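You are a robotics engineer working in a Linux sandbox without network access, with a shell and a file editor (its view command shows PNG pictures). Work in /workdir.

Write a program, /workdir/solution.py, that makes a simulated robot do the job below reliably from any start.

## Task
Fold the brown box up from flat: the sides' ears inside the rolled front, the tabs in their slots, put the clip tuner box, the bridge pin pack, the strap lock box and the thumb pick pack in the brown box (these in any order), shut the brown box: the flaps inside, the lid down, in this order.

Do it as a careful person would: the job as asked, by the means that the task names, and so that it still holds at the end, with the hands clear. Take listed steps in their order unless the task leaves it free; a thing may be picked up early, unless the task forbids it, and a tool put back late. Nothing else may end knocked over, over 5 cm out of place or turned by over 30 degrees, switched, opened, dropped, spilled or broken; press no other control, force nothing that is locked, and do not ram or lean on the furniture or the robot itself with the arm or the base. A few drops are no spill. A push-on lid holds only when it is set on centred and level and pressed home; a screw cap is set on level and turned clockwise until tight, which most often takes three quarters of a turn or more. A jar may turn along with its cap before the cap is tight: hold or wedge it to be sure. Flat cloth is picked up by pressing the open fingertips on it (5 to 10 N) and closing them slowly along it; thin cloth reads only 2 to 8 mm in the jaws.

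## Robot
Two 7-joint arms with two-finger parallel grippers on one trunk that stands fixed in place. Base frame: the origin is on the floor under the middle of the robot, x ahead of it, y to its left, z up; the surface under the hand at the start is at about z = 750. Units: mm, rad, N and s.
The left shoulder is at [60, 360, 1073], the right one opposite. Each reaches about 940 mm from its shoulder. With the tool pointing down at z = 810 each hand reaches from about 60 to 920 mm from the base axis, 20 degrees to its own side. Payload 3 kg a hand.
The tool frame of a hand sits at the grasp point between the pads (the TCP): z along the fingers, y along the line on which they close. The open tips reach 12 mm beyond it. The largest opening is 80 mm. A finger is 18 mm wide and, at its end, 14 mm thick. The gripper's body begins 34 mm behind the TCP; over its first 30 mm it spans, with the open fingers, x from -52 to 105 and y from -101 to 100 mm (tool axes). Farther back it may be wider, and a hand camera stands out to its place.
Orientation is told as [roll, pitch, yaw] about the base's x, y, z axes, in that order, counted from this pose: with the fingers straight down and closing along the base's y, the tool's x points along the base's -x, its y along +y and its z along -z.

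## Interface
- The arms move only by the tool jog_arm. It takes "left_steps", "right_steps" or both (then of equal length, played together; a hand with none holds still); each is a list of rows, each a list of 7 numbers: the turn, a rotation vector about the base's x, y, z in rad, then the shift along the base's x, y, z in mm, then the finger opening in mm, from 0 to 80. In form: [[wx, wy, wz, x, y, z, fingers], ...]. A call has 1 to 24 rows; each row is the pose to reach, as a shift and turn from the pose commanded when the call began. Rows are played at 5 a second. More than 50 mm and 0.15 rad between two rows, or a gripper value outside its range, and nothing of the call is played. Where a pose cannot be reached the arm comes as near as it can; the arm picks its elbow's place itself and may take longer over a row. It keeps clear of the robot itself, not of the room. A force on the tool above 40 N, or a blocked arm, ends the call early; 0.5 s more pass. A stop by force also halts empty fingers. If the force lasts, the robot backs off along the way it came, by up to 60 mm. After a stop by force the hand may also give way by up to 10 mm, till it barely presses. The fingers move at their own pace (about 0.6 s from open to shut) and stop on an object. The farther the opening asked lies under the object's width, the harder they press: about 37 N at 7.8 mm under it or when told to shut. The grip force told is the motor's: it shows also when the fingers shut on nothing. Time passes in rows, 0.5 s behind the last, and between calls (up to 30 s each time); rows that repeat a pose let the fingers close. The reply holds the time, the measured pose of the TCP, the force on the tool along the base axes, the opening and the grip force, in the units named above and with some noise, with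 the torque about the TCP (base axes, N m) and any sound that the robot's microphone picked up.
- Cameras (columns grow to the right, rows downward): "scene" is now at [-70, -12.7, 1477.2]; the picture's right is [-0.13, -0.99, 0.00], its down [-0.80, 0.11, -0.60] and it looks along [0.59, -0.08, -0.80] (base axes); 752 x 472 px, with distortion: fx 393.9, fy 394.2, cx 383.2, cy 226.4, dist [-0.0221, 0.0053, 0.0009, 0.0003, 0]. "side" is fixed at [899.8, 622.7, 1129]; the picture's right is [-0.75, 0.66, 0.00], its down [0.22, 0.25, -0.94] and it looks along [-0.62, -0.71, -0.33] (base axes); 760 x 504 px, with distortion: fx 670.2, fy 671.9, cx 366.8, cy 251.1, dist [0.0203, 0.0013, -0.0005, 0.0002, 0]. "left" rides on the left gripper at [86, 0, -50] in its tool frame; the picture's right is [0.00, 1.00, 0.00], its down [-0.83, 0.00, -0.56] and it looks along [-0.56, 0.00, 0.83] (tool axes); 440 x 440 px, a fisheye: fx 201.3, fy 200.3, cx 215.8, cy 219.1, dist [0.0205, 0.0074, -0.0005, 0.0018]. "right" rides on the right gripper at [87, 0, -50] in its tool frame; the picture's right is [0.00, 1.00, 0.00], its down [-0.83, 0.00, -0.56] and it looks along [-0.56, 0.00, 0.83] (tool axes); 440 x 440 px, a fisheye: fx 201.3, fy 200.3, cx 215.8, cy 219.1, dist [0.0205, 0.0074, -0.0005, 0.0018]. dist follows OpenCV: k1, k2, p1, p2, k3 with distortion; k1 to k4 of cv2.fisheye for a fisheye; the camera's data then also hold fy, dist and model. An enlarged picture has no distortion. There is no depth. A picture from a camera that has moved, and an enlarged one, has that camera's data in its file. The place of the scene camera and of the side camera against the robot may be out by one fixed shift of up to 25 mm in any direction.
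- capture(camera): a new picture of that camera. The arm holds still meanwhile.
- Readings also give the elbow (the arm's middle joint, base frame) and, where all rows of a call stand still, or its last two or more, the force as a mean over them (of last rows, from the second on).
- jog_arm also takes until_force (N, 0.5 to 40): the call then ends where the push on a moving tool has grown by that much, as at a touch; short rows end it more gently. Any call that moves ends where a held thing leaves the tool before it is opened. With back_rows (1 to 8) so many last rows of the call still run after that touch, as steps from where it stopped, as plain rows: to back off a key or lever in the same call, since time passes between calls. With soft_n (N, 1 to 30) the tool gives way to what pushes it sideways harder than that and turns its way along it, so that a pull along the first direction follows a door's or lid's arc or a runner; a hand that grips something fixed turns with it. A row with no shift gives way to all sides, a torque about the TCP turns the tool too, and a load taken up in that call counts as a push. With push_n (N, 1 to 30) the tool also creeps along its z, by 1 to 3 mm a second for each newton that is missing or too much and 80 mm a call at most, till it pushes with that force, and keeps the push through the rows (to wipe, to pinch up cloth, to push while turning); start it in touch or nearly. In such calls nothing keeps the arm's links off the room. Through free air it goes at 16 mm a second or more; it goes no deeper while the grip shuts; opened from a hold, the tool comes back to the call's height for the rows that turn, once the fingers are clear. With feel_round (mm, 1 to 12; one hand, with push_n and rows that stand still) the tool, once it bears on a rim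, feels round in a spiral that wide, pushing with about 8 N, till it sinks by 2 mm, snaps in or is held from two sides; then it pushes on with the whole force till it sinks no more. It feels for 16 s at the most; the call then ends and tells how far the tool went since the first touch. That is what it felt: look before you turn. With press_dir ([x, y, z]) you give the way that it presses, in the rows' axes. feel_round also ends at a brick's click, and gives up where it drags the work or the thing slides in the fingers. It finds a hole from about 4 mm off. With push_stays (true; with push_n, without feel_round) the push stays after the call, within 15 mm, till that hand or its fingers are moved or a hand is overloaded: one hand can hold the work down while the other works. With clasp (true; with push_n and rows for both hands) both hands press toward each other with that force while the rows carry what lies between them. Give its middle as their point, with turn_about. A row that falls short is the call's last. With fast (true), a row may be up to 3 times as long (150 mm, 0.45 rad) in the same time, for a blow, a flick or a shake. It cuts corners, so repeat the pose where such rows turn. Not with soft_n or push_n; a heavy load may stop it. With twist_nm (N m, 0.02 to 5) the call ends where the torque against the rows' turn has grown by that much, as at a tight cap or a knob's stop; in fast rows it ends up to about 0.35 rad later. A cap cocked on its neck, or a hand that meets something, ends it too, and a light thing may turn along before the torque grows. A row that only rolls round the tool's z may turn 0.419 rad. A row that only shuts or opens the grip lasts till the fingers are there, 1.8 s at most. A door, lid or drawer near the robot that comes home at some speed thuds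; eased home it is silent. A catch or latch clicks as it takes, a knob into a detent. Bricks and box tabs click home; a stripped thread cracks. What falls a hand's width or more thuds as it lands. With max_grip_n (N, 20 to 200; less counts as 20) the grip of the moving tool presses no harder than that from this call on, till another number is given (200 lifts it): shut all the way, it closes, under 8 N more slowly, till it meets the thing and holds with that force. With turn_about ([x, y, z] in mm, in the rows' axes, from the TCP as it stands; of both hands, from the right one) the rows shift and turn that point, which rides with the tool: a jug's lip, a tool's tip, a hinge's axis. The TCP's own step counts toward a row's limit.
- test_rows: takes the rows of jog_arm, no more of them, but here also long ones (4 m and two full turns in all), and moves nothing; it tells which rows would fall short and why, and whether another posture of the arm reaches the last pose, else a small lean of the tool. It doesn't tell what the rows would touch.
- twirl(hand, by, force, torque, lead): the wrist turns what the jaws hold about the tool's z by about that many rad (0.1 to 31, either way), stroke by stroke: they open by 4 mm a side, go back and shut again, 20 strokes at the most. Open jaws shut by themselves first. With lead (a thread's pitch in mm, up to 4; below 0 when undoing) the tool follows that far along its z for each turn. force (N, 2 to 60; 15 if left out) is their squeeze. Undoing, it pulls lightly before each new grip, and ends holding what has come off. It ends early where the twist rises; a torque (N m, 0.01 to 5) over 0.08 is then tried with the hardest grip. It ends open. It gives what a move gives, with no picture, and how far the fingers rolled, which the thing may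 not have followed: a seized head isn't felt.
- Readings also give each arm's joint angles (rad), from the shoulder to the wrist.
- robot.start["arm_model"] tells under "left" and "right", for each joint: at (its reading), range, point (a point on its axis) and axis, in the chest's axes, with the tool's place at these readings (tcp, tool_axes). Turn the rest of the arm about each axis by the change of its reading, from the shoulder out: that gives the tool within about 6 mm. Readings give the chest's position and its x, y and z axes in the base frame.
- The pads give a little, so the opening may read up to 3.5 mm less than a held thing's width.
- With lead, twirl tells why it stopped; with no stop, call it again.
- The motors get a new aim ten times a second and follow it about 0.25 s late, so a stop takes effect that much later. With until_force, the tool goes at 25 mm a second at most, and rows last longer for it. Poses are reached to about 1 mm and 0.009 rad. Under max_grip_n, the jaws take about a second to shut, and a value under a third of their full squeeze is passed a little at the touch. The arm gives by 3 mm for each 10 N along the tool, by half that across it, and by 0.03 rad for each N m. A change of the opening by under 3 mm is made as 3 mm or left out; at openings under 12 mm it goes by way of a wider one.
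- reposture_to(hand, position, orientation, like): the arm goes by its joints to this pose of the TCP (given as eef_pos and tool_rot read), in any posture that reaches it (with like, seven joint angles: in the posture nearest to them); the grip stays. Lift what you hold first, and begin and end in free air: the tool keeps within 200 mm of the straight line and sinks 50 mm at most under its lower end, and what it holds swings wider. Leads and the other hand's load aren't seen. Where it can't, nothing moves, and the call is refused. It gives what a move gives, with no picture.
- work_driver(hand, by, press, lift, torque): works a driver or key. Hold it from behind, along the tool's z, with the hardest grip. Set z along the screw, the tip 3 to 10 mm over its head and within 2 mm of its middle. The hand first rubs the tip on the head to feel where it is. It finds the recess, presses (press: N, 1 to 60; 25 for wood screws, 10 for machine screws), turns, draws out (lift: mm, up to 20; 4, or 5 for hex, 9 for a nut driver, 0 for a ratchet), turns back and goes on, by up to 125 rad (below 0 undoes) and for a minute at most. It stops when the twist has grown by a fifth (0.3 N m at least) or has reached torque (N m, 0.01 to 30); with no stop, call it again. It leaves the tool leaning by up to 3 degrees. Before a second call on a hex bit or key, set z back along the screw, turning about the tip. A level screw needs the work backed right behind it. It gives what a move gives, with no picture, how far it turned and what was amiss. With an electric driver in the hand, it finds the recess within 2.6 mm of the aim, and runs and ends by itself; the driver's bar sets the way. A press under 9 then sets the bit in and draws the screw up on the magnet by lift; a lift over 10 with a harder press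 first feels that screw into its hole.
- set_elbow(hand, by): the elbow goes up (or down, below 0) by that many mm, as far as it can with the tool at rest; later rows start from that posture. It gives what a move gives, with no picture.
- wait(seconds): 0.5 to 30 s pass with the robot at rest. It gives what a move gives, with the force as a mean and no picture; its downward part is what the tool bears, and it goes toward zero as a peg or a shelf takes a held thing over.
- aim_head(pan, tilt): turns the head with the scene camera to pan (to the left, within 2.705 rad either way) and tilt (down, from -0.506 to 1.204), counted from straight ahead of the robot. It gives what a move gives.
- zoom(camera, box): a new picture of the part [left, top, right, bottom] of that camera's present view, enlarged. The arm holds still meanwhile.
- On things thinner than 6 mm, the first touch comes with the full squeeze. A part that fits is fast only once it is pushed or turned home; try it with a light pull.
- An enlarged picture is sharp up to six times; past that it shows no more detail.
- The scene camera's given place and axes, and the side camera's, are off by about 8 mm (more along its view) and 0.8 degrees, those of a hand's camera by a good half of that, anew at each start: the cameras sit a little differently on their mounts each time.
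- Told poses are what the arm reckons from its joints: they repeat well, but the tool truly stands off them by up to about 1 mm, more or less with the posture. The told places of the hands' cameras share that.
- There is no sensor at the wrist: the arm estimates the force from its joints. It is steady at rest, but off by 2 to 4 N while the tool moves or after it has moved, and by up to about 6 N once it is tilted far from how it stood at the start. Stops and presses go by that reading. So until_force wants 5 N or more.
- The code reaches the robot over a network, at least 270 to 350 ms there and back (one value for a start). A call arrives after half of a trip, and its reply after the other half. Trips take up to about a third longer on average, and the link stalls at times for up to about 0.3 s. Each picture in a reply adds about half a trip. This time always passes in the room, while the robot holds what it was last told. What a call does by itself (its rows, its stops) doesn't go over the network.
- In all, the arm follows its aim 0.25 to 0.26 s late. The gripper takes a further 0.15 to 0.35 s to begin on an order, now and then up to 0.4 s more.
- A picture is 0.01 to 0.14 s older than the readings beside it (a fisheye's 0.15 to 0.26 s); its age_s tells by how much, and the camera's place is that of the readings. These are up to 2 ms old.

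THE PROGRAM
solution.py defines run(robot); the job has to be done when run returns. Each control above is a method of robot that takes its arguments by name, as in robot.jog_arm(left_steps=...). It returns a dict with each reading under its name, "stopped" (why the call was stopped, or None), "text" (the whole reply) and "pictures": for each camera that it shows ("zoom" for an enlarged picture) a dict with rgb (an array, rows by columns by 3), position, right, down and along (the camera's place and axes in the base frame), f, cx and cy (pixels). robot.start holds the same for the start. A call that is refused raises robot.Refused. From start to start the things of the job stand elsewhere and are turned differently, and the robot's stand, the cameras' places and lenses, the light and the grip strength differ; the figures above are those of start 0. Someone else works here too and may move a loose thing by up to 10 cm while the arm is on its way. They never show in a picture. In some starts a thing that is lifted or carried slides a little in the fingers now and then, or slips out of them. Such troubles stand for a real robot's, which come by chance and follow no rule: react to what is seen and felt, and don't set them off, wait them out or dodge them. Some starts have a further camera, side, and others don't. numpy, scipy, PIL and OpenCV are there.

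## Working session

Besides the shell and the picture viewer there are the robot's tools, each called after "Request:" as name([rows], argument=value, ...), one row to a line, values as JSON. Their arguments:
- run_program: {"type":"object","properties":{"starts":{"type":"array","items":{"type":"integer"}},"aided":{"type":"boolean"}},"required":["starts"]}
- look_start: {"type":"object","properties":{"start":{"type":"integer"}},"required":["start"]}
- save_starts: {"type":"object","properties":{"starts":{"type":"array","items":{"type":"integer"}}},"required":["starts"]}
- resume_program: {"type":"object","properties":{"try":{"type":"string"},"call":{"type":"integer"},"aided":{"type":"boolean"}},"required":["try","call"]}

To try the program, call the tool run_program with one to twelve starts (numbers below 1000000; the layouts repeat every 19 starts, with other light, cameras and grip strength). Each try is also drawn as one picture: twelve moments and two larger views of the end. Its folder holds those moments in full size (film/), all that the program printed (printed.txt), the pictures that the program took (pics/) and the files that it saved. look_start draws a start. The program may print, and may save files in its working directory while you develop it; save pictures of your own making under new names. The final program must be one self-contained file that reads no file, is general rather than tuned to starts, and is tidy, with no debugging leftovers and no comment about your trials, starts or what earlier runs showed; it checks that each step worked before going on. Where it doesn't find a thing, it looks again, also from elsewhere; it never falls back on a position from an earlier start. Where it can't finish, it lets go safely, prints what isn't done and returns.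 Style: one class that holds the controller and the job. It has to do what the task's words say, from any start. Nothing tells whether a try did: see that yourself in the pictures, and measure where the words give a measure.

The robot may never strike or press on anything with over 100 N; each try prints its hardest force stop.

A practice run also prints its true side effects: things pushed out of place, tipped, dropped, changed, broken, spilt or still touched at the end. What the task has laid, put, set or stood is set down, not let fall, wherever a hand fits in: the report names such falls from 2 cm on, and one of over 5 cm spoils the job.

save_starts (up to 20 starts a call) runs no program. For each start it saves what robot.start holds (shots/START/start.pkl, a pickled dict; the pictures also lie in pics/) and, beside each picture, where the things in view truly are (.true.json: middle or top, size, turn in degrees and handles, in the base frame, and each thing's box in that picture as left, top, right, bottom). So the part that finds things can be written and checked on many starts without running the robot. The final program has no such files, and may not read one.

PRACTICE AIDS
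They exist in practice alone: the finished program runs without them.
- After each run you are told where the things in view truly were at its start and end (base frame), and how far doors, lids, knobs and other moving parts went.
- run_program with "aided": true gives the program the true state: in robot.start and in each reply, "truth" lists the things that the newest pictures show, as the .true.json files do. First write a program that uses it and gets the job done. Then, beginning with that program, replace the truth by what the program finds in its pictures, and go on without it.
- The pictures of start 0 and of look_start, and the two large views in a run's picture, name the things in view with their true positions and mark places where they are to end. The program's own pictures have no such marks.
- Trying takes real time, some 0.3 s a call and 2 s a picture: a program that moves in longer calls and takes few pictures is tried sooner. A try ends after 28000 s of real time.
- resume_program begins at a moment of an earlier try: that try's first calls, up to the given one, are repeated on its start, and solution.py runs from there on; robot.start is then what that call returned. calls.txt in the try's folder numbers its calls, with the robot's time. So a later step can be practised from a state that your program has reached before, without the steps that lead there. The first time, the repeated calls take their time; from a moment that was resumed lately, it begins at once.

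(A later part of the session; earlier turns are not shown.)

```bash
cd /workdir/fin && cat pose.py dev.py
```

```text
# ---------------------------------------------------------------- poses of a hand

def tool(yaw=0, lean=0, toward=0):
    """Tool axes: fingers down and turned by yaw, the hand's body then leaned toward a bearing."""
    return rz(toward) @ ry(lean) @ rz(yaw - toward) @ DOWN


def facing(out, lean):
    """Tool axes with the camera and the lean toward a bearing, and the fingers spread across it."""
    return tool(out + 180, lean, out)


def yaw_and_lean(hand, axes):
    """Tool axes as a yaw within the wrist's range and a lean as a rotation vector."""
    axis = np.cross(-UP, axes[:, 2])
    lean = axis * np.arctan2(np.linalg.norm(axis), -axes[2, 2]) / (np.linalg.norm(axis) + 1e-12)
    upright, lowest = rot(-lean) @ axes @ DOWN, -115 if hand == RIGHT else -255
    return (np.degrees(np.arctan2(upright[1, 0], upright[0, 0])) - lowest) % 360 + lowest, lean


def at(point, axes, spot, opening):
    """The pose that puts a spot of the tool at a point."""
    return vec(*point) - axes @ spot, axes, opening


def tips(x, y, out, lean, opening, z):
    """The pose with the fingertips over a point and their lowest edge at height z."""
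    return at((x, y, z + 7 * abs(cos_sin(lean)[1])), facing(out, lean), (0, 0, 12), opening)


def against(hinge, out, angle, depth, lean, opening, overlap=14, bite=3.5, floor=2.5, flip=False):
    """The pose with the fingers' sides on the outer face of a panel that rises at an angle.

    The tips reach past the panel's edge by overlap, press in by bite and stay above floor.
    With flip, the camera is on the panel's side of the hand.
    """
    outward, (c, s), (cl, sl) = vec(*cos_sin(out), 0), cos_sin(angle), cos_sin(lean)
    along, normal = c * outward + s * UP, s * outward - c * UP
    finger, across = sl * outward + cl * UP, cl * outward - sl * UP
    if angle < 90 - lean:
        point = hinge + depth * along + HALF * normal - overlap * finger - bite * outward / cl
    else:
        point = hinge + (depth - overlap) * along + (HALF - bite + max(0, -15 * across @ normal)) * normal
    point = point + finger * max(0, floor - (point + 16 * across)[2]) / cl
    return at(point, tool(out if flip else out + 180, lean, out), (8.8 if flip else -8.8, 0, 12), opening)


def shifted(pose, x=0, y=0, z=0):
    return pose[0] + (x, y, z), *pose[1:]


def opened(pose, opening):
    return *pose[:2], opening


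def hinged(pose, y, angle, z=HALF):
    """The pose turned about a hinge that runs along x."""
    return (0, y, z) + rx(angle) @ (pose[0] - (0, y, z)), rx(angle) @ pose[1], pose[2]


def in_base(frame, pose):
    return to_base(frame, pose[0]), rz(frame['yaw']) @ pose[1], pose[2]


def in_frame(frame, pose):
    return to_frame(frame, pose[0]), rz(-frame['yaw']) @ pose[1], pose[2]


def arc(first, last, step=13):
    return np.linspace(first, last, int(np.ceil(abs(last - first) / step)) + 1)


FRONT_GRIP = vec(0, -88.3, 32), tool(), 0
SIDE_GRIP = vec(69.5, -60, 40), facing(FRONT, 30), 0


def roomy(hand, frame, pose, reach=340):
    """The pose, moved away from the robot if the arm would be cramped there."""
    x, y, _ = to_frame(frame, (*SHOULDER[hand], 0)) - pose[0]
    return shifted(pose, max(0, x + np.sqrt(max(0, reach ** 2 - y ** 2))))


def home(hand, frame):
    """The pose from which a hand looks at the box from its own end."""
    if hand == RIGHT:
        return roomy(hand, frame, tips(40, -190, FRONT, 0, 80, 180))
    return roomy(hand, frame, tips(40, 390 - 2 * max(0, reach_to(hand, frame, 40, 390) - 730), BACK, 0, 80, 180))


def waypoint(hand, frame, pose):
    """An upright pose between a hand's home and a pose, clear of the other hand's way."""
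    (x, y, z), axes, opening = pose
    if hand == RIGHT:
        x, y = .6 * vec(x, y) + .4 * home(hand, frame)[0][:2]
    else:
        x, y = x + 25 * np.sign(x), min(y + 170, home(hand, frame)[0][1])
    return roomy(hand, frame, (vec(x, y, max(z, 120) + 20), tool(yaw_and_lean(hand, axes)[0]), opening))


def on_flap(pose, flap, lid, pull=0):
    """A pose on the flat flap, carried along as the flap folds and as the lid rises and is pulled outward."""
    return hinged(shifted(hinged(pose, FLAP_Y, flap), y=pull), BACK_Y, lid)


def flap_grip(opening=0, back=0):
    return vec(0, FLAP_Y + 27 + back, HALF), rx(-90) @ tool(), opening


def on_lid(angle, distance, out=0):
    """A point of the lid, at a distance from its hinge, when it has swung up by an angle."""
    wall, along = vec(0, *cos_sin(min(90, .68 * angle))), vec(0, *cos_sin(angle))
    return (0, BACK_Y, HALF) + (LID_Y - BACK_Y) * wall + distance * along + out * vec(0, along[2], -along[1])


def on_top(angle, lean, distance=71, astride=True):
    """The pose with one fingertip on the back of the lid and the other one behind it, or with both together."""
    point = on_lid(angle, distance, HALF + max(0, 15.3 * cos_sin(180 - angle - lean)[1]))
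    return at(point, tool(0, lean, BACK), (0, -40, 12), 80) if astride else at(point, facing(BACK, lean), (8.8, 0, 12), 0)


def fingertip(out, y, z, lean):
    """The pose with the shut fingers coming from the front or the back, their leading edge at a point."""
    return at((0, y, z), facing(out, lean), (-8.8, 0, 12), 0)


# ---------------------------------------------------------------- room on the bench

def frame_at(frame, x, y, yaw=0):
    x, y, _ = to_base(frame, (x, y, 0))
    return {'x': x, 'y': y, 'yaw': frame['yaw'] + yaw}


def place_in(frame, other):
    """Where one frame lies in another: x, y and yaw."""
    return *to_frame(frame, (other['x'], other['y'], 0))[:2], other['yaw'] - frame['yaw']


def distance(frame, other):
    return np.hypot(frame['x'] - other['x'], frame['y'] - other['y'])


def reach_to(hand, frame, x=0, y=0):
    return np.linalg.norm(to_base(frame, (x, y, 0))[:2] - SHOULDER[hand])


def swept(frames):
    """Points of the flat blank at each of its places."""
    points = np.vstack([*[points[::2, 0] for points in BORDERS.values()], np.linspace((0, -90, 0), (0, 310, 0), 12)])
    return np.concatenate([to_base(frame, points) for frame in frames])


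def with_room(frame):
    """Places of the blank that together cover the room which the fingers need round it."""
    return [frame_at(frame, x, y) for x in (-25, 0, 25) for y in (-15, 15)]


def meets(points, frame, length, width):
    """Whether one of the points lies in a rectangle round a frame."""
    return np.any(np.all(np.abs(to_frame(frame, points)[:, :2]) < (length / 2, width / 2), 1))


def beside_blank(hand, contact, gap, z):
    """The pose with the fingertips a gap off their contact on the outline of the flat blank."""
    x, y = contact
    return tips(x + gap * np.sign(x), y, FRONT if hand == RIGHT else BACK, -12 * (hand == LEFT and x < 0), 0, z)


def behind_blank(shift, x, gap, z):
    """The pose with two fingertips on the end of the flat blank from which it is shifted lengthwise, x off their place."""
    return tips(x, -209.3 - gap, FRONT, 0, 60, z) if shift > 0 else tips(x - 8, 364.8 + gap, BACK, 0, 44, z)


def fingertips(frame, pose, margin=0):
    """Points of the base frame that cover the fingertips of a pose and a margin round them."""
    place, axes, opening = pose
    ys = opening / 2 + arc(-margin, 16 + margin, 3)
    return to_base(frame, place + vec(*product(arc(-9 - margin, 9 + margin, 3), (*ys, *-ys), [12])) @ axes.T)


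def hooking_range(edge):
    """How far from the bench's edge the box may lie for a finger to get under its near side, clear of the robot's stand."""
    return np.clip(307 - edge['x'], 80, 95), 102


def slide_plan(box, edge):
    """The blank's places as it is pushed sideways to the edge, and the pairs of contacts that can do it.

    Friction acts as if at y = 55 with a radius of gyration of 180.
    """
    def side(force):
        return 1 if force > -1100 else -1

    x, y, yaw = place_in(edge, frame_at(box, 0, 55))
    push, twist = (x + 1 - np.mean(hooking_range(edge))) / cos_sin(yaw / 2)[0], np.radians(yaw) * 180 ** 2
    dx, dy = push * vec(*cos_sin(yaw / 2))
    frames = [frame_at(frame_at(edge, x - k * dx, y - k * dy, (1 - k) * yaw), 0, -55) for k in np.linspace(0, 1, 6)]
    return frames, [{LEFT: (left[0] * side((55 - right[1]) * push - twist), left[1]),
                     RIGHT: (right[0] * side((left[1] - 55) * push + twist), right[1])}
                    for left in CONTACTS[LEFT] for right in CONTACTS[RIGHT] if left[1] - right[1] > 145]


def work_place(box, edge):
    """The place near the blank's own at which both hands reach all of its panels."""
    def strain(frame):
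        return sum(max(0, excess) ** 2 for excess in (
            reach_to(LEFT, frame, 40, 390) - 740, reach_to(RIGHT, frame, 0, 240) - 770, -110 - frame['y'],
            325 - reach_to(LEFT, frame, -77, 225), 297 - reach_to(RIGHT, frame, -115, -125),
            345 - reach_to(RIGHT, frame, 0, -195)))

    y = place_in(edge, slide_plan(box, edge)[0][-1])[1]
    x = np.clip(405 + min(to_frame(edge, (*SHOULDER[hand], 0))[0] for hand in HANDS), 100, 160)
    return frame_at(edge, x, y + min(range(-200, 201, 10), key=lambda k: strain(frame_at(edge, x, y + k)) + 2 * abs(k)))


def needed_lean(hand, place):
    """How far a hand has to lean away from its shoulder to reach a place on the bench."""
    return 4 * round(np.interp(reach_to(hand, place), (NEAREST[hand] - 85, NEAREST[hand], 755, 857), (28, 0, 0, -24)) / 4)


def outward_yaw(hand, place):
    return np.degrees(np.arctan2(place['y'] - SHOULDER[hand][1], place['x'] - SHOULDER[hand][0]))


def grips_on(name, good, yaw, lean):
    """The two frames on one of the goods, the one nearer to a yaw first, in which the fingers close along y."""
    length, width, _ = GOODS[name][0]
    quarters = sorted(range(-6, 7), key=lambda k: abs(good['yaw'] + 90 * k - yaw))[:2]
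    return [{**good, 'yaw': good['yaw'] + 90 * k, 'lean': lean, 'across': (width, length)[k % 2],
             'along': (length, width)[k % 2]} for k in quarters]


def over_good(grip, z, opening):
    """In a grip frame, the pose that holds one of the goods at height z."""
    return vec(0, 0, 19 + z), tool(0, grip['lean'], FAR), opening


def good_outline(name, good):
    return to_base(good, border(good_corners(name, {'x': 0, 'y': 0, 'yaw': 0})[:, :2], 6)[:, 0])


# ================================================================ development only
import glob, pickle, time, traceback, json
cv2.setNumThreads(1)
AB = lambda n: ''.join(w[0] if len(n.split()) > 1 else w[:2] for w in n.split())


def tname(n):
    n = n.replace('brown box ', '').replace('right ', 'far ').replace('left ', 'near ').replace('lid wing', 'wing')
    return {'front wall': 'front', 'wall top': 'top', 'inner wall': 'inner', 'back wall': 'back', 'lid flap': 'flap'}.get(n, n)


class Spy:
    def __init__(s, robot, job):
        s.r, s.job, s.start, s.Refused = robot, job, robot.start, robot.Refused

    def __getattr__(s, name):
        def call(**kw):
            try:
                r = getattr(s.r, name)(**kw)
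            except s.Refused as e:
                s.job.log('  REFUSED', name, str(e)[:200]); raise
            s.job.saw(name, kw, r)
            return r
        return call


class Dev(BoxPacker):
    STOP = SRC = None; SHOTS = ()

    def PRE(s): s.look({})

    def __init__(s, robot):
        s.f = open('log.txt', 'w'); s.T = {}; s.fresh = set(); s.finished = []; s.hist = {}; s.now = 0; s.peak = {}; s.touches = []; s.looks = []; s.pics = []; s.scams = {}; s.n = 0
        start = robot.start
        if 'left_eef_pos' not in start: start = robot.start = robot.wait(seconds=.5)
        super().__init__(Spy(robot, s))
        s.saw('start', {}, start)
        if start['time_s'] > .6:
            key = (start['time_s'], *start['left_eef_pos'], *start['right_eef_pos'])
            for f in sorted(glob.glob('/workdir/runs/*/state.pkl'))[::-1]:
                try: H = pickle.load(open(f, 'rb'))
                except Exception: continue
                k = [k for k in H if np.abs(np.subtract(k, key)).max() < .6]
                if k:
                    s.__dict__.update(H[k[-1]]); s.log('resumed', f[-28:], s.finished[-1:]); s.views = [s.view(h) for h in HANDS]; break
            else:
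                H = pickle.load(open(f'/workdir/runs/{s.SRC}/state.pkl', 'rb')); aims = s.aims
                s.__dict__.update([v for k, v in H.items() if k[0] <= start['time_s']][-1]); s.aims = aims
                s.log('resumed loosely', s.finished[-1:]); s.PRE()
        s.skip = list(s.finished)

    def log(s, *a):
        print(*[np.round(x, 1) if isinstance(x, (np.ndarray, float)) else x for x in a], file=s.f, flush=True)

    def saw(s, name, kw, r):
        s.now = r.get('time_s', s.now)
        for t in r.get('truth') or []:
            if r.get('pictures'): s.T[tname(t['name'])] = t; s.fresh.add(tname(t['name']))
        for c, p in (r.get('pictures') or {}).items():
            if c in HANDS: s.pics.append((c, {**p, 'rgb': cv2.imencode('.png', p['rgb'])[1]}))
            elif c != 'zoom': s.scams[c] = {**p, 'rgb': np.zeros(p['rgb'].shape[:2] + (0,))}
        for h in HANDS:
            if h + '_ft_force' in r: s.peak[h] = max(s.peak.get(h, 0), np.linalg.norm(r[h + '_ft_force']))
        if 'right_joint angles' in r: s.q2 = min(getattr(s, 'q2', 9), r['right_joint angles'][1])
        extra = [l[:170] for l in r['text'].split('\n') if 'out of reach' in l or l.startswith('heard')]
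        if name == 'set_elbow': extra.append(f"elbow {kw['hand']} {kw['by']:.0f} -> {r[kw['hand'] + '_elbow']}")
        if r.get('stopped') and not ('until_force' in kw and 'limit' not in r['stopped']): extra.append(r['stopped'][:90])
        if extra:
            where = [f.name + ':' + str(f.lineno) for f in traceback.extract_stack() if f.name not in ('call', 'saw', 'play', 'move', 'travel', 'logged', 'ease_elbows')][-1]
            s.log('  !', s.now, where, *extra)
            if s.box and not extra[0].startswith('heard'): s.hands(r)

    def hands(s, r=None):
        r = r or s.reading
        s.log('    ', *[f"{h[0]}{np.round(to_frame(s.box, r[h + '_eef_pos'])).astype(int)} w{r[h + '_width']} F{np.round(rz(-s.box['yaw']) @ r[h + '_ft_force']).astype(int)} q{np.round(r[h + '_joint angles'], 1)}" for h in HANDS])

    def shot(s, name, p=(0, 60, 50), half=300):
        c = 'side' if 'side' in s.scams else 'scene'; cam = s.scams[c]; P = to_base(s.box, p)
        u, v = project({**cam, 'axes': np.array([cam['right'], cam['down'], cam['along']]).T}, P)
        k = half * cam['f'] / np.linalg.norm(P - cam['position']); H, W = cam['rgb'].shape[:2]
        s.fresh = set()
        try: r = s.robot.zoom(camera=c, box=[int(max(0, u - k)), int(max(0, v - k * H / W)), int(min(W, u + k)), int(min(H, v + k * H / W))])
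        except s.robot.Refused: return
        s.n += 1; cv2.imwrite(f'v_{s.n:02d}{name}.jpg', r['pictures']['zoom']['rgb'][:, :, ::-1])
        b = s.T.get('brown box')
        s.log('  shot', s.n, name, *[f"{AB(n)}={s.T[n]['now']:.0f}" for n in PANELS if n in s.fresh and 'now' in s.T[n]], b and np.round(to_frame(s.box, b['centre'])), b and b['yaw'] - round(s.box['yaw']))

    def move(s, *a, **k):
        super().move(*a, **k)
        who = traceback.extract_stack()[-2].name
        if who in s.SHOTS: s.shot(who[:9]); s.hands()
        if who == 'fold_flap' and list(a[0]) == [LEFT] and s.width(LEFT) > 45 and len(a[0][LEFT]) == 1:
            p, axes, _ = s.aim(LEFT); s.shot('flap', p, 120); t = s.T.get('flap')
            s.log('  flap', 'flap' in s.fresh, t and (to_frame(s.box, t['centre']) - p) @ axes)

    def true_box(s):
        b = s.T.get('brown box')
        if not b or 'brown box' not in s.fresh: return None
        return {'x': b['centre'][0], 'y': b['centre'][1], 'yaw': b['yaw'], **{n: s.T[n]['now'] for n in PANELS if n in s.fresh and 'now' in s.T[n]}}

    def report(s, before, expected):
        t = s.true_box(); x, y, yaw = place_in(s.edge, s.box)
        o = [f'at({x:.0f},{s.box["y"]:.0f},{yaw:.1f})']
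        if before: o.append('moved(%.0f,%.0f,%.1f)' % place_in(before, s.box))
        if t: o.append('err(%.1f,%.1f,%.1f)' % place_in(t, s.box))
        o += [f"{AB(n)}={s.box.get(n, 0):.0f}" + (f"/{t[n]:.0f}" if t and n in t else '') for n in PANELS if n in expected or t and n in t and abs(t[n] - s.box.get(n, 0)) > 9]
        s.log('  look', s.now, *o, f'q{LAST[0]:.2f}', 'F%.0f,%.0f' % (s.peak[LEFT], s.peak[RIGHT]), f'q2={s.q2:.2f}' * (s.q2 < -1.6), *s.touches); s.touches = []; s.q2 = 9; s.peak = {h: 0 for h in HANDS}

    def look(s, expected):
        s.fresh = set(); before = dict(s.box)
        try: super().look(expected)
        finally:
            s.looks.append(dict(pics=s.pics[-len(s.views):], before=before, expected=expected, truth=s.true_box(), T=dict(s.T), errors=s.errors, card=s.card, box=dict(s.box))); s.pics = []
            pickle.dump(s.looks, open('looks.pkl', 'wb')); s.report(before, expected)

    def spot(s, name, views, around=None, reach=300):
        old = s.goods.get(name); ok = super().spot(name, views, around, reach); t = s.T.get(name); g = s.goods.get(name)
        e = t and g and (*place_in({'x': t['centre'][0], 'y': t['centre'][1], 'yaw': 0}, g)[:2], (g['yaw'] - t['yaw'] + 90) % 180 - 90)
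        if around is not None or not ok and not old or ok and old and np.hypot(*place_in(old, g)[:2]) > 15 or e and name in s.fresh and np.hypot(*e[:2]) > 8:
            s.log('  spot', AB(name), ok, reach, f'{BEST[0]:.2f}', g and 'at(%.0f,%.0f,%.0f)' % place_in(s.box, g), e and 'err(%.1f,%.1f,%.1f)' % e, '' if name in s.fresh else 'stale')
        BEST[0] = 0
        return ok

    def carry(s, name, grip, target, floor=0):
        if not floor: s.log('  park', AB(name), 'from(%.0f,%.0f,%.0f)' % place_in(s.box, grip), 'to(%.0f,%.0f,%.0f)' % place_in(s.box, target), 'lean%.0f' % grip['lean'])
        return super().carry(name, grip, target, floor)

    def skim(s, fingers):
        z = super().skim(fingers); s.log('  skim', *map(float, z.values())); return z

    def touching(s, hand, level):
        s.touches.append(f"{hand[0]}{level - s.height(hand) + s.rise[hand]:+.1f}/{s.reading[hand + '_ft_force'][2]:.0f}N"); return super().touching(hand, level)

    def push_sideways(s):
        s.log('  contacts', *s.contacts().values()); super().push_sideways()

    def survey(s):
        if s.work: return
        super().survey(); s.report(None, {})
        s.log('  edge', np.array(place_in({'x': 0, 'y': 0, 'yaw': s.edge['yaw']}, s.edge)[0]), float(s.edge['yaw']), 'work(%.0f,%.0f)' % (s.work['x'], s.work['y']), len(s.goods))
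        s.mark('survey')

    def mark(s, what):
        s.finished.append(what); l = s.reading = s.robot.wait(seconds=.5)
        s.hist[(l['time_s'], *l['left_eef_pos'], *l['right_eef_pos'])] = pickle.loads(pickle.dumps({k: getattr(s, k) for k in ('aims', 'errors', 'box', 'edge', 'work', 'card', 'goods', 'clicks', 'rise', 'bumps', 'overlying', 'posture', 'finished', 'T', 'scams')}))
        pickle.dump(s.hist, open('state.pkl', 'wb')); s.log('MARK', l['time_s'], what)

    def achieve(s, what, done, step, expected=None, attempts=3):
        key = what + ' ' + ','.join(map(str, (expected or {}).values()))
        if 'clear' in what: key = None
        if key in s.skip: s.skip.remove(key); return
        if 'roll' in what and s.clicks: return
        def logged():
            try: step()
            except RuntimeError as e:
                s.log('  TROUBLE', str(e)[:80]); s.hands(); s.shot('trouble'); raise
        super().achieve(what, done, logged, expected, attempts)
        if key: s.mark(key)
        if s.STOP and s.STOP in what: raise SystemExit


LAST, BEST, _fit, _good = [0], [0], fit_box, find_good
def fit_box(*a, **k):
    r = _fit(*a, **k); LAST[0] = r[2]; return r
def find_good(*a, **k):
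    r = _good(*a, **k); BEST[0] = max(BEST[0], r[0]); return r


def run(robot):
    job = Dev(robot)
    try: job.run()
    except SystemExit: pass
    except Exception: job.log(traceback.format_exc())
    if job.box: job.shot('end')
    job.log('END', job.now, round(time.process_time()))
```

```bash
cd /workdir/fin && sed -n 1,430p job.py
```

```text
# ---------------------------------------------------------------- the robot and its job

class BoxPacker:
    """Moves both arms, keeps track of the box and the goods, and does the job step by step."""

    def __init__(self, robot):
        self.robot, self.reading = robot, robot.start
        self.rise = dict.fromkeys(HANDS, 0)  # how much higher each hand truly stands than it is told
        self.aims = {hand: (*self.measured(hand), self.width(hand)) for hand in HANDS}
        self.errors = {hand: np.zeros(6) for hand in HANDS}
        self.box = self.edge = self.work = self.overlying = None
        self.card, self.goods, self.views, self.bumps = {}, {}, [], []
        self.posture, self.clicks = dict(POSTURE), 0

    # ------------------------------------------------------------ moving

    def measured(self, hand):
        turn = Rotation.from_euler('xyz', self.reading[hand + '_tool_rot']).as_matrix()
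        return self.reading[hand + '_eef_pos'] + self.rise[hand] * UP, turn @ DOWN

    def width(self, hand):
        return self.reading[hand + '_width']

    def height(self, hand):
        """Of the fingertips' lowest edge over the bench."""
        place, axes = self.measured(hand)
        return place[2] - BENCH_Z + 12 * axes[2, 2] - 7 * abs(axes[2, 0])

    def touching(self, hand, level):
        """Corrects the height of a hand whose fingertips press on something at a known level; gives the change."""
        change = np.clip(self.rise[hand] + level - self.height(hand), -.5, 3) - self.rise[hand]
        self.rise[hand] += change
        self.aims[hand] = shifted(self.aims[hand], z=change)
        return change

    def sync(self, hands):
        for hand in hands:
            self.aims[hand] = *self.measured(hand), self.aims[hand][2]

    def play(self, rows, slack=12, **options):
        """Plays a list of poses of the base frame for each hand, up to a touch if one is asked for.

        A hand may fall short of its last pose by slack.
        """
        count = max(map(len, rows.values()))
        while count:
            steps = {}
            for hand, poses in rows.items():
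                poses = rows[hand] = poses + poses[-1:] * (count - len(poses))
                place, axes, _ = self.aims[hand]
                steps[hand + '_steps'] = [vec(*rotvec(a @ axes.T), *(p - place), w).tolist() for p, a, w in poses[:24]]
            self.reading = self.robot.jog_arm(**steps, **options)
            self.clicks += (self.reading.get('heard') or '').count('click')
            stop, short = self.reading['stopped'] or '', 'out of reach' in self.reading['text']
            played = min(count, int(stop.split('row ')[1].split()[0]) if 'row ' in stop else 24)
            self.aims.update({hand: poses[played - 1] for hand, poses in rows.items()})
            if stop or short:
                miss, hand = max((np.linalg.norm(self.aims[hand][0] - self.measured(hand)[0]), hand) for hand in rows)
                self.sync(rows)
                if 'until_force' in options and not short and 'left the tool' not in stop:
                    return
                if stop and 'left the tool' not in stop or short and miss > slack:
                    raise RuntimeError(stop or f'out of reach of the {hand} hand')
                played -= bool(stop)
            rows = {hand: poses[played:] or poses[-1:] for hand, poses in rows.items()}
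            count -= played

    def rows(self, hand, poses, step, turn):
        """Even rows from a hand's aim through poses of the base frame."""
        rows = [self.aims[hand]]
        for place, axes, opening in poses:
            start, first, _ = rows[-1]
            twist = rotvec(axes @ first.T)
            count = int(np.ceil(max(np.linalg.norm(place - start) / step, np.linalg.norm(twist) / turn, 1e-9)))
            rows += [(start + (place - start) * k, rot(twist * k) @ first, opening)
                     for k in np.arange(1, count + 1) / count]
        return rows[1:]

    def move(self, paths, step=40, frame=None, **options):
        """Moves the hands through poses of the box frame, by at most step mm a row."""
        self.play({hand: self.rows(hand, [in_base(frame or self.box, pose) for pose in poses], step, .14)
                   for hand, poses in paths.items()}, **options)

    def travel(self, paths, frame=None):
        """Moves the hands quickly through free air, turning each wrist the way that it can go."""
        rows = {hand: [] for hand in paths}
        for hand, poses in paths.items():
            start, (yaw, lean) = self.aims[hand][0], yaw_and_lean(hand, self.aims[hand][1])
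            for pose in poses:
                place, axes, opening = in_base(frame or self.box, pose)
                last_yaw, last_lean = yaw_and_lean(hand, axes)
                turn = np.radians(abs(last_yaw - yaw)) + np.linalg.norm(last_lean - lean)
                count = int(np.ceil(max(np.linalg.norm(place - start) / 80, turn / .38, 1e-9)))
                rows[hand] += [(start + (place - start) * k,
                                rot(lean + (last_lean - lean) * k) @ tool(yaw + (last_yaw - yaw) * k), opening)
                               for k in np.arange(1, count + 1) / count]
                if len(poses) > 1:
                    rows[hand].append(rows[hand][-1])
                start, yaw, lean = place, last_yaw, last_lean
        self.play(rows, fast=True)
        self.sync(paths)
        self.ease_elbows()

    def ease_elbows(self):
        """Lifts the right elbow if it has sunk behind the trunk, and swings the left one out if that arm is cramped."""
        x, _, z = self.reading['right_elbow']
        if x < -120 and z < 1080:
            self.reading = self.robot.set_elbow(hand=RIGHT, by=1190 - z)
        joints = self.reading['left_joint angles']
        if abs(joints[1]) < .35 and joints[3] > 2.75:
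            self.reading = self.robot.set_elbow(hand=LEFT, by=-55)

    def aim(self, hand):
        return in_frame(self.box, self.aims[hand])

    def abreast(self):
        """The far and the near hand when both work side by side, so that the arms do not cross."""
        return HANDS if self.edge['yaw'] > -25 else HANDS[::-1]

    def enter(self, poses):
        """Takes both hands from home to poses over the box, the left one last."""
        self.travel({hand: [waypoint(hand, self.box, poses[hand])] + [poses[hand]] * (hand == RIGHT) for hand in HANDS})
        self.travel({LEFT: [poses[LEFT]]})

    def go_home(self):
        """Takes both hands up and to their ends of the box, the left one first, and resets the elbows."""
        frame = {**self.box, 'yaw': self.edge['yaw']}
        poses = {hand: in_frame(frame, self.aims[hand]) for hand in HANDS}
        above = {hand: shifted(pose, z=max(0, 100 - pose[0][2])) for hand, pose in poses.items()}
        above[LEFT] = roomy(LEFT, frame, above[LEFT])
        away = [hand for hand in HANDS if np.linalg.norm(poses[hand][0] - home(hand, frame)[0]) > 25]
        with suppress(RuntimeError):
            if away:
                ways = {hand: [waypoint(hand, frame, above[hand])] for hand in away}
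                self.travel({hand: [above[hand]] + ways[hand] * (hand == LEFT) for hand in away}, frame)
                self.travel({hand: ways[hand] * (hand == RIGHT) + [home(hand, frame)] for hand in away}, frame)
        for hand in HANDS:
            place, axes, _ = in_base(frame, home(hand, frame))
            drift = np.abs(vec(*self.reading[hand + '_joint angles']) - self.posture[hand])
            if self.height(hand) < 20:
                raise RuntimeError(f'the {hand} hand does not come free')
            if drift[1] > .15 or drift[2] > .7 or np.linalg.norm(self.aims[hand][0] - place) > 30:
                self.reading = self.robot.reposture_to(
                    hand=hand, position=place.tolist(), like=self.posture[hand],
                    orientation=Rotation.from_matrix(axes @ DOWN).as_euler('xyz').tolist())
                self.sync([hand])

    def swing_elbow(self, out):
        self.posture[RIGHT] = ELBOW_OUT if out else POSTURE[RIGHT]
        self.go_home()

    def let_go(self):
        """Sets down what is held, opens the fingers and draws both hands back along them."""
        with suppress(self.robot.Refused):
            self.ease_elbows()
        self.sync(HANDS)
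        for hand in [hand for hand in HANDS if 1.5 < self.width(hand) < 14 or self.reading[hand + '_grasp_force'] > 5
                     and self.width(hand) > 1.5]:
            with suppress(RuntimeError):
                if self.width(hand) > 20:
                    self.move({hand: [shifted(self.aim(hand), z=min(0, 6 - self.height(hand)))]}, 5, until_force=6)
            with suppress(RuntimeError):
                self.move({hand: [opened(self.aim(hand), min(80, max(24, self.width(hand) + 12)))] * 3})
        for hand in HANDS[::-1]:
            with suppress(RuntimeError):
                free = shifted(self.aim(hand), -20 * (self.height(hand) < -2))
                self.move({hand: [free, shifted(free, *(-45 * free[1][:, 2]))]}, 15)
        if 'lid' in self.box:
            with suppress(RuntimeError):
                self.move({LEFT: [shifted(self.aim(LEFT), z=max(0, 250 - self.height(LEFT)))]})

    # ------------------------------------------------------------ looking

    def view(self, hand):
        picture = self.robot.capture(camera=hand)['pictures'][hand]
        return corrected(make_view(hand, picture, self.card.get(hand)), self.errors[hand])

    def survey(self):
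        """Finds the blank, the bench's edge and the goods, and calibrates the hand cameras."""
        for head in (None, (0, .9), (.45, .85), (-.45, .85)):
            if head:
                self.robot.aim_head(pan=head[0], tilt=head[1])
            scene = make_view('scene', self.robot.capture(camera='scene')['pictures']['scene'])
            box = search_box([scene], {'x': 500, 'y': -50, 'yaw': 0}, 350, 66)
            frame = frame_at(box, 0, 70, -np.clip(box['yaw'], -30, 30))
            self.travel({hand: [roomy(hand, frame, (vec(20, y, 290), tool(), 80))]
                         for hand, y in ((LEFT, 210), (RIGHT, -210))}, frame)
            views = [self.view(hand) for hand in HANDS]
            self.box, _, agreement = fit_box(views, search_box(views, box, 120, 30), ['x', 'y', 'yaw'], HANDS)
            rise, self.edge = find_edge(views, self.box)
            if agreement < .6 or rise < 30:
                continue
            self.go_home()
            views += [self.view(hand) for hand in HANDS]
            self.box, errors, agreement = fit_box(views, self.box, ['x', 'y', 'yaw'], HANDS, (20, 12, 8, 5, 3, 3))
            if agreement > .75:
                break
        else:
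            raise RuntimeError('the flat box was not found')
        self.errors, self.card = errors, {view['camera']: view['colour'] for view in views}
        self.views = [corrected(view, errors[view['camera']]) for view in views]
        self.edge = find_edge(self.views[:2], self.box)[1]
        self.overlying = lying_on(self.views[::2], self.box)
        self.work = work_place(frame_at(self.box, 0, min([0, *room_behind(self.box, self.overlying)])), self.edge)
        for name in GOODS:
            self.spot(name, self.views)

    def look(self, expected):
        """Measures the box's place and the angles of the panels that a step should have folded, from higher up if need be."""
        if self.clicks:
            self.box.update(ROLLED)
            expected = {name: angle for name, angle in expected.items() if name not in ROLLED}
        self.views = [self.view(hand) for hand in HANDS]
        box, agreement = refit_box(self.views, self.box, expected)
        if agreement < .6:
            self.travel({hand: [shifted(self.aim(hand), z=120)] for hand in HANDS})
            self.views += [self.view(hand) for hand in HANDS]
            self.go_home()
            box, agreement = refit_box(self.views, self.box, expected)
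        if agreement < .5:
            raise RuntimeError('the box was not found')
        self.goods.update({name: frame_at(box, *place_in(self.box, self.goods[name])) for name in GOODS if self.packed(name)})
        self.box = box

    def spot(self, name, views, around=None, reach=300):
        """Notes where one of the goods lies, if a view shows it round a frame or below its camera.

        A weaker match will do right at that frame, and a distant look leaves a place alone that it confirms.
        """
        found = [find_good(view, name, (around['x'], around['y']) if around else view['position'], reach) for view in views]
        score, good = max(found, key=lambda pair: pair[0])
        seen = score > (.45 if around and distance(around, good) < 15 else .6)
        if seen and (around or name not in self.goods or distance(self.goods[name], good) > 12):
            self.goods[name] = good
        return seen

    def find(self, name):
        """Looks for one of the goods from one place after another."""
        self.go_home()
        if self.spot(name, [self.view(hand) for hand in HANDS]):
            return
        for hand, y in ((RIGHT, -40), (LEFT, 240), (RIGHT, -330), (LEFT, 520)):
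            self.travel({hand: [roomy(hand, self.box, (vec(70, y, 230), tool(), 80))]})
            found = self.spot(name, [self.view(hand)])
            self.go_home()
            if found:
                return
        raise RuntimeError(f'the {name} was not found')

    # ------------------------------------------------------------ doing and checking

    def achieve(self, what, done, step, expected=None, attempts=3):
        """Repeats a step until the cameras show that it is done."""
        for _ in range(attempts):
            if done():
                return
            try:
                step()
                self.go_home()
                self.look(expected or {})
            except (RuntimeError, self.robot.Refused) as trouble:
                print(f'Trouble while trying to {what}: {trouble}')
                self.let_go()
                self.go_home()
                self.look(expected or {})
        if not done():
            raise RuntimeError(f'could not {what}')

    def crease(self, step, expected, share=.6, must_finish=False):
        """Repeats a step until its panels stay folded by a share of the expected angles."""
        def cleared_step():
            nonlocal must_finish
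            if not self.clicks:
                self.clear_way()
            step()
            must_finish = False

        def folded():
            return not must_finish and all(self.box.get(name, 0) > share * angle for name, angle in expected.items())

        self.achieve('fold the ' + ' and '.join(expected), folded, cleared_step, expected)

    def run(self):
        jobs = [('folding the box up', self.fold_up), ('packing the goods', self.pack), ('shutting the box', self.shut)]
        try:
            while jobs:
                jobs[0][1]()
                jobs.pop(0)
        except (RuntimeError, self.robot.Refused) as trouble:
            print(f'Not done: {", ".join(name for name, _ in jobs)} ({trouble}).')
            if self.box:
                with suppress(RuntimeError, self.robot.Refused):
                    self.let_go()
                    self.go_home()

    def fold_up(self):
        """Creases each panel far enough to stay, rolls the front over the ears and latches it."""
        self.survey()
        self.achieve("bring the blank to the bench's edge", self.overhangs, self.push_to_edge, attempts=6)
        self.crease(self.hook_near_side, {'near side': 44})
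        self.achieve('push the blank back', lambda: place_in(self.box, self.work)[0] < 10, self.push_back)
        self.work = frame_at(self.work, 0, place_in(self.work, self.box)[1])
        self.crease(partial(self.tilt, 1, SIDE_X, 30, 80, 14, 50, 60), {'far side': 16}, .45)
        self.crease(partial(self.fold, 1, 'side', 55, 0, 95), {'far side': 50})
        self.crease(self.fold_wings, {'near wing': 91, 'far wing': 91}, .92)
        self.swing_elbow(out=self.abreast() != HANDS)
        self.crease(partial(self.fold_pair, 'side', 15, 40, 158), {'near side': 82, 'far side': 82}, .8)
        self.swing_elbow(out=False)
        self.crease(partial(self.fold_ears, -1), {'near front ear': 84, 'far front ear': 84}, .4, True)
        self.crease(self.tilt_over_front, {'front': 18}, .45)
        self.achieve('roll the front in', lambda: self.clicks, self.roll_front, SPRUNG, 4)
        self.crease(partial(self.fold_ears, 1), {'near back ear': 85, 'far back ear': 85}, .4, True)
        self.crease(self.fold_flap, {'flap': 62})

    def pack(self):
        for _ in range(8):
            for name in GOODS:
                if name not in self.goods:
                    self.find(name)
            loose = [name for name in GOODS if not self.packed(name)]
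            if not loose:
                return
            name = min(loose, key=lambda name: self.awkwardness(name, self.grip_for(name)))
            self.achieve(f'pack the {name}', partial(self.packed, name), partial(self.put_in, name), attempts=5)
        raise RuntimeError('the goods do not stay in the box')

    def shut(self):
        self.swing_elbow(out=True)
        self.achieve('raise the lid', lambda: self.lid_angle() > 12, self.raise_lid, {'back': 30})
        self.achieve('swing the lid over', lambda: self.lid_angle() > 150, self.close_lid, SHUT)
        self.achieve('press the lid down', self.lid_is_down, self.press_lid)

    # ------------------------------------------------------------ placing the blank

    def overhangs(self):
        (x, _, yaw), (least, most) = place_in(self.edge, self.box), hooking_range(self.edge)
        return least < x < most and abs(yaw) < 2.5 and not self.shift(9)

    def shift(self, slack=0):
        """How far the blank is to be pushed lengthwise now.

        It is drawn out from under things first; else it goes toward its place, but not by a trifle, off the bench
        or deeper into it.
        """
        shift = place_in(slide_plan(self.box, self.edge)[0][-1], self.work)[1]
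        before, after = (place_in(self.edge, frame_at(self.box, 0, y))[0] for y in (0, shift))
        trifle = -np.interp(self.work['x'], (380, 440), (12, 33)) - slack < shift < 33 + slack
        shift *= not trifle and 60 < after < before + abs(shift) / 7
        room = min(room_behind(self.box, self.overlying), default=1e3)
        return min(shift, room - 25) if -120 < room < 0 else shift * (shift < room)

    def crowding(self, frames, pose):
        """A cost for what has been seen or felt where the fingertips of a pose would stand on the bench."""
        patches = [fingertips(frame, pose, 5) for frame in frames]
        bare = min([self.free(patch) for patch in patches if to_frame(self.edge, patch)[:, 0].min() > 10], default=1)
        spots = [frame_at(frame, *pose[0][:2]) for frame in frames]
        return (5000 * max(0, .96 - bare) + 1000 * any(meets(self.overlying, spot, 50, 34) for spot in spots)
                + 2000 * sum(meets([bump], spots[0], 12, 12) for bump in self.bumps))

    def end_contact(self, shift):
        """The fingers for a lengthwise shift, moved a little aside if their place is crowded."""
        return min((partial(behind_blank, shift, x) for x in (0, -7, 7)),
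                   key=lambda fingers: self.crowding([self.box], fingers(8, 0)))

    def contacts(self):
        """The contacts for the slide to the edge that have free room, lie within easy reach and far apart."""
        def cost(hand, contact):
            pose = beside_blank(hand, contact, 8, 0)
            reaches = [reach_to(hand, frame, *(pose[0] - 210 * pose[1][:, 2])[:2]) for frame in frames]
            return (np.interp(min(reaches) - NEAREST[hand], (-300, -35, 20), (5000, 170, 0)) + max(0, max(reaches) - 740)
                    + np.interp(abs(contact[1]), (0, 70, 340), (160, 27, 0)) + self.crowding(frames, pose))

        frames, choices = slide_plan(self.box, self.edge)
        return min(choices, key=lambda choice: sum(cost(*item) for item in choice.items()))

    def way(self):
        """Points of the bench that the blank or the fingers have yet to pass over."""
        frames, fingers = [self.box], []
        if self.box.get('near side', 0) < 25:
            shift = self.shift()
            frames = [frame_at(self.box, 0, y) for y in arc(0, shift, 30)]
            frames += slide_plan(frames[-1], self.edge)[0]
            if shift:
                fingers = [fingertips(self.box, self.end_contact(shift)(8, 0))]
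            else:
                fingers = [fingertips(frame, beside_blank(*item, 8, 0)) for item in self.contacts().items() for frame in frames]
        back = 0 if 'far side' in self.box else place_in(frames[-1], self.work)[0]
        return np.vstack([swept(frames + with_room(frames[-1]) + with_room(frame_at(frames[-1], back, 0))), *fingers])

    def skim(self, fingers):
        """Lowers fingertips beside the blank and feels for the bench; gives the heights to ask for that just clear it."""
        def poses(*heights):
            return {hand: [finger(z) for z in heights] for hand, finger in fingers.items()}

        try:
            self.travel({hand: [roomy(hand, self.box, finger(60)), finger(50)] for hand, finger in fingers.items()})
            for _ in range(2):
                self.move(poses(6), 5, until_force=8)
                if not self.reading['stopped']:
                    break
            else:
                raise RuntimeError(self.reading['stopped'])
            feeling = [hand for hand in fingers if to_frame(self.edge, self.aims[hand][0])[0] > 30]
            self.move({hand: [finger(z) for z in arc(4.5, -3.5 if hand in feeling else 1.5, 1)]
                       for hand, finger in fingers.items()})
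            for hand in fingers:
                if self.height(hand) > (1.8 if hand in feeling else 3):
                    raise RuntimeError(f'the {hand} hand came down on something')
                if hand in feeling:
                    self.touching(hand, 0)
        except RuntimeError as trouble:
            self.bumps += [to_base(self.box, finger(0)[0]) for hand, finger in fingers.items() if hand in str(trouble)]
            raise
        self.move(poses(4, 1.5, 1.5))
        return {hand: 2.3 - self.height(hand) for hand in fingers}

    def push_to_edge(self):
        self.clear_way()
        if self.shift():
            self.push_along(self.shift())
        else:
            self.push_sideways()

    def push_sideways(self):
        """Slides and turns the blank with two fingertips far apart on its outline."""
        def finger(hand, gap, z):
            return beside_blank(hand, contacts[hand], gap, z)
```

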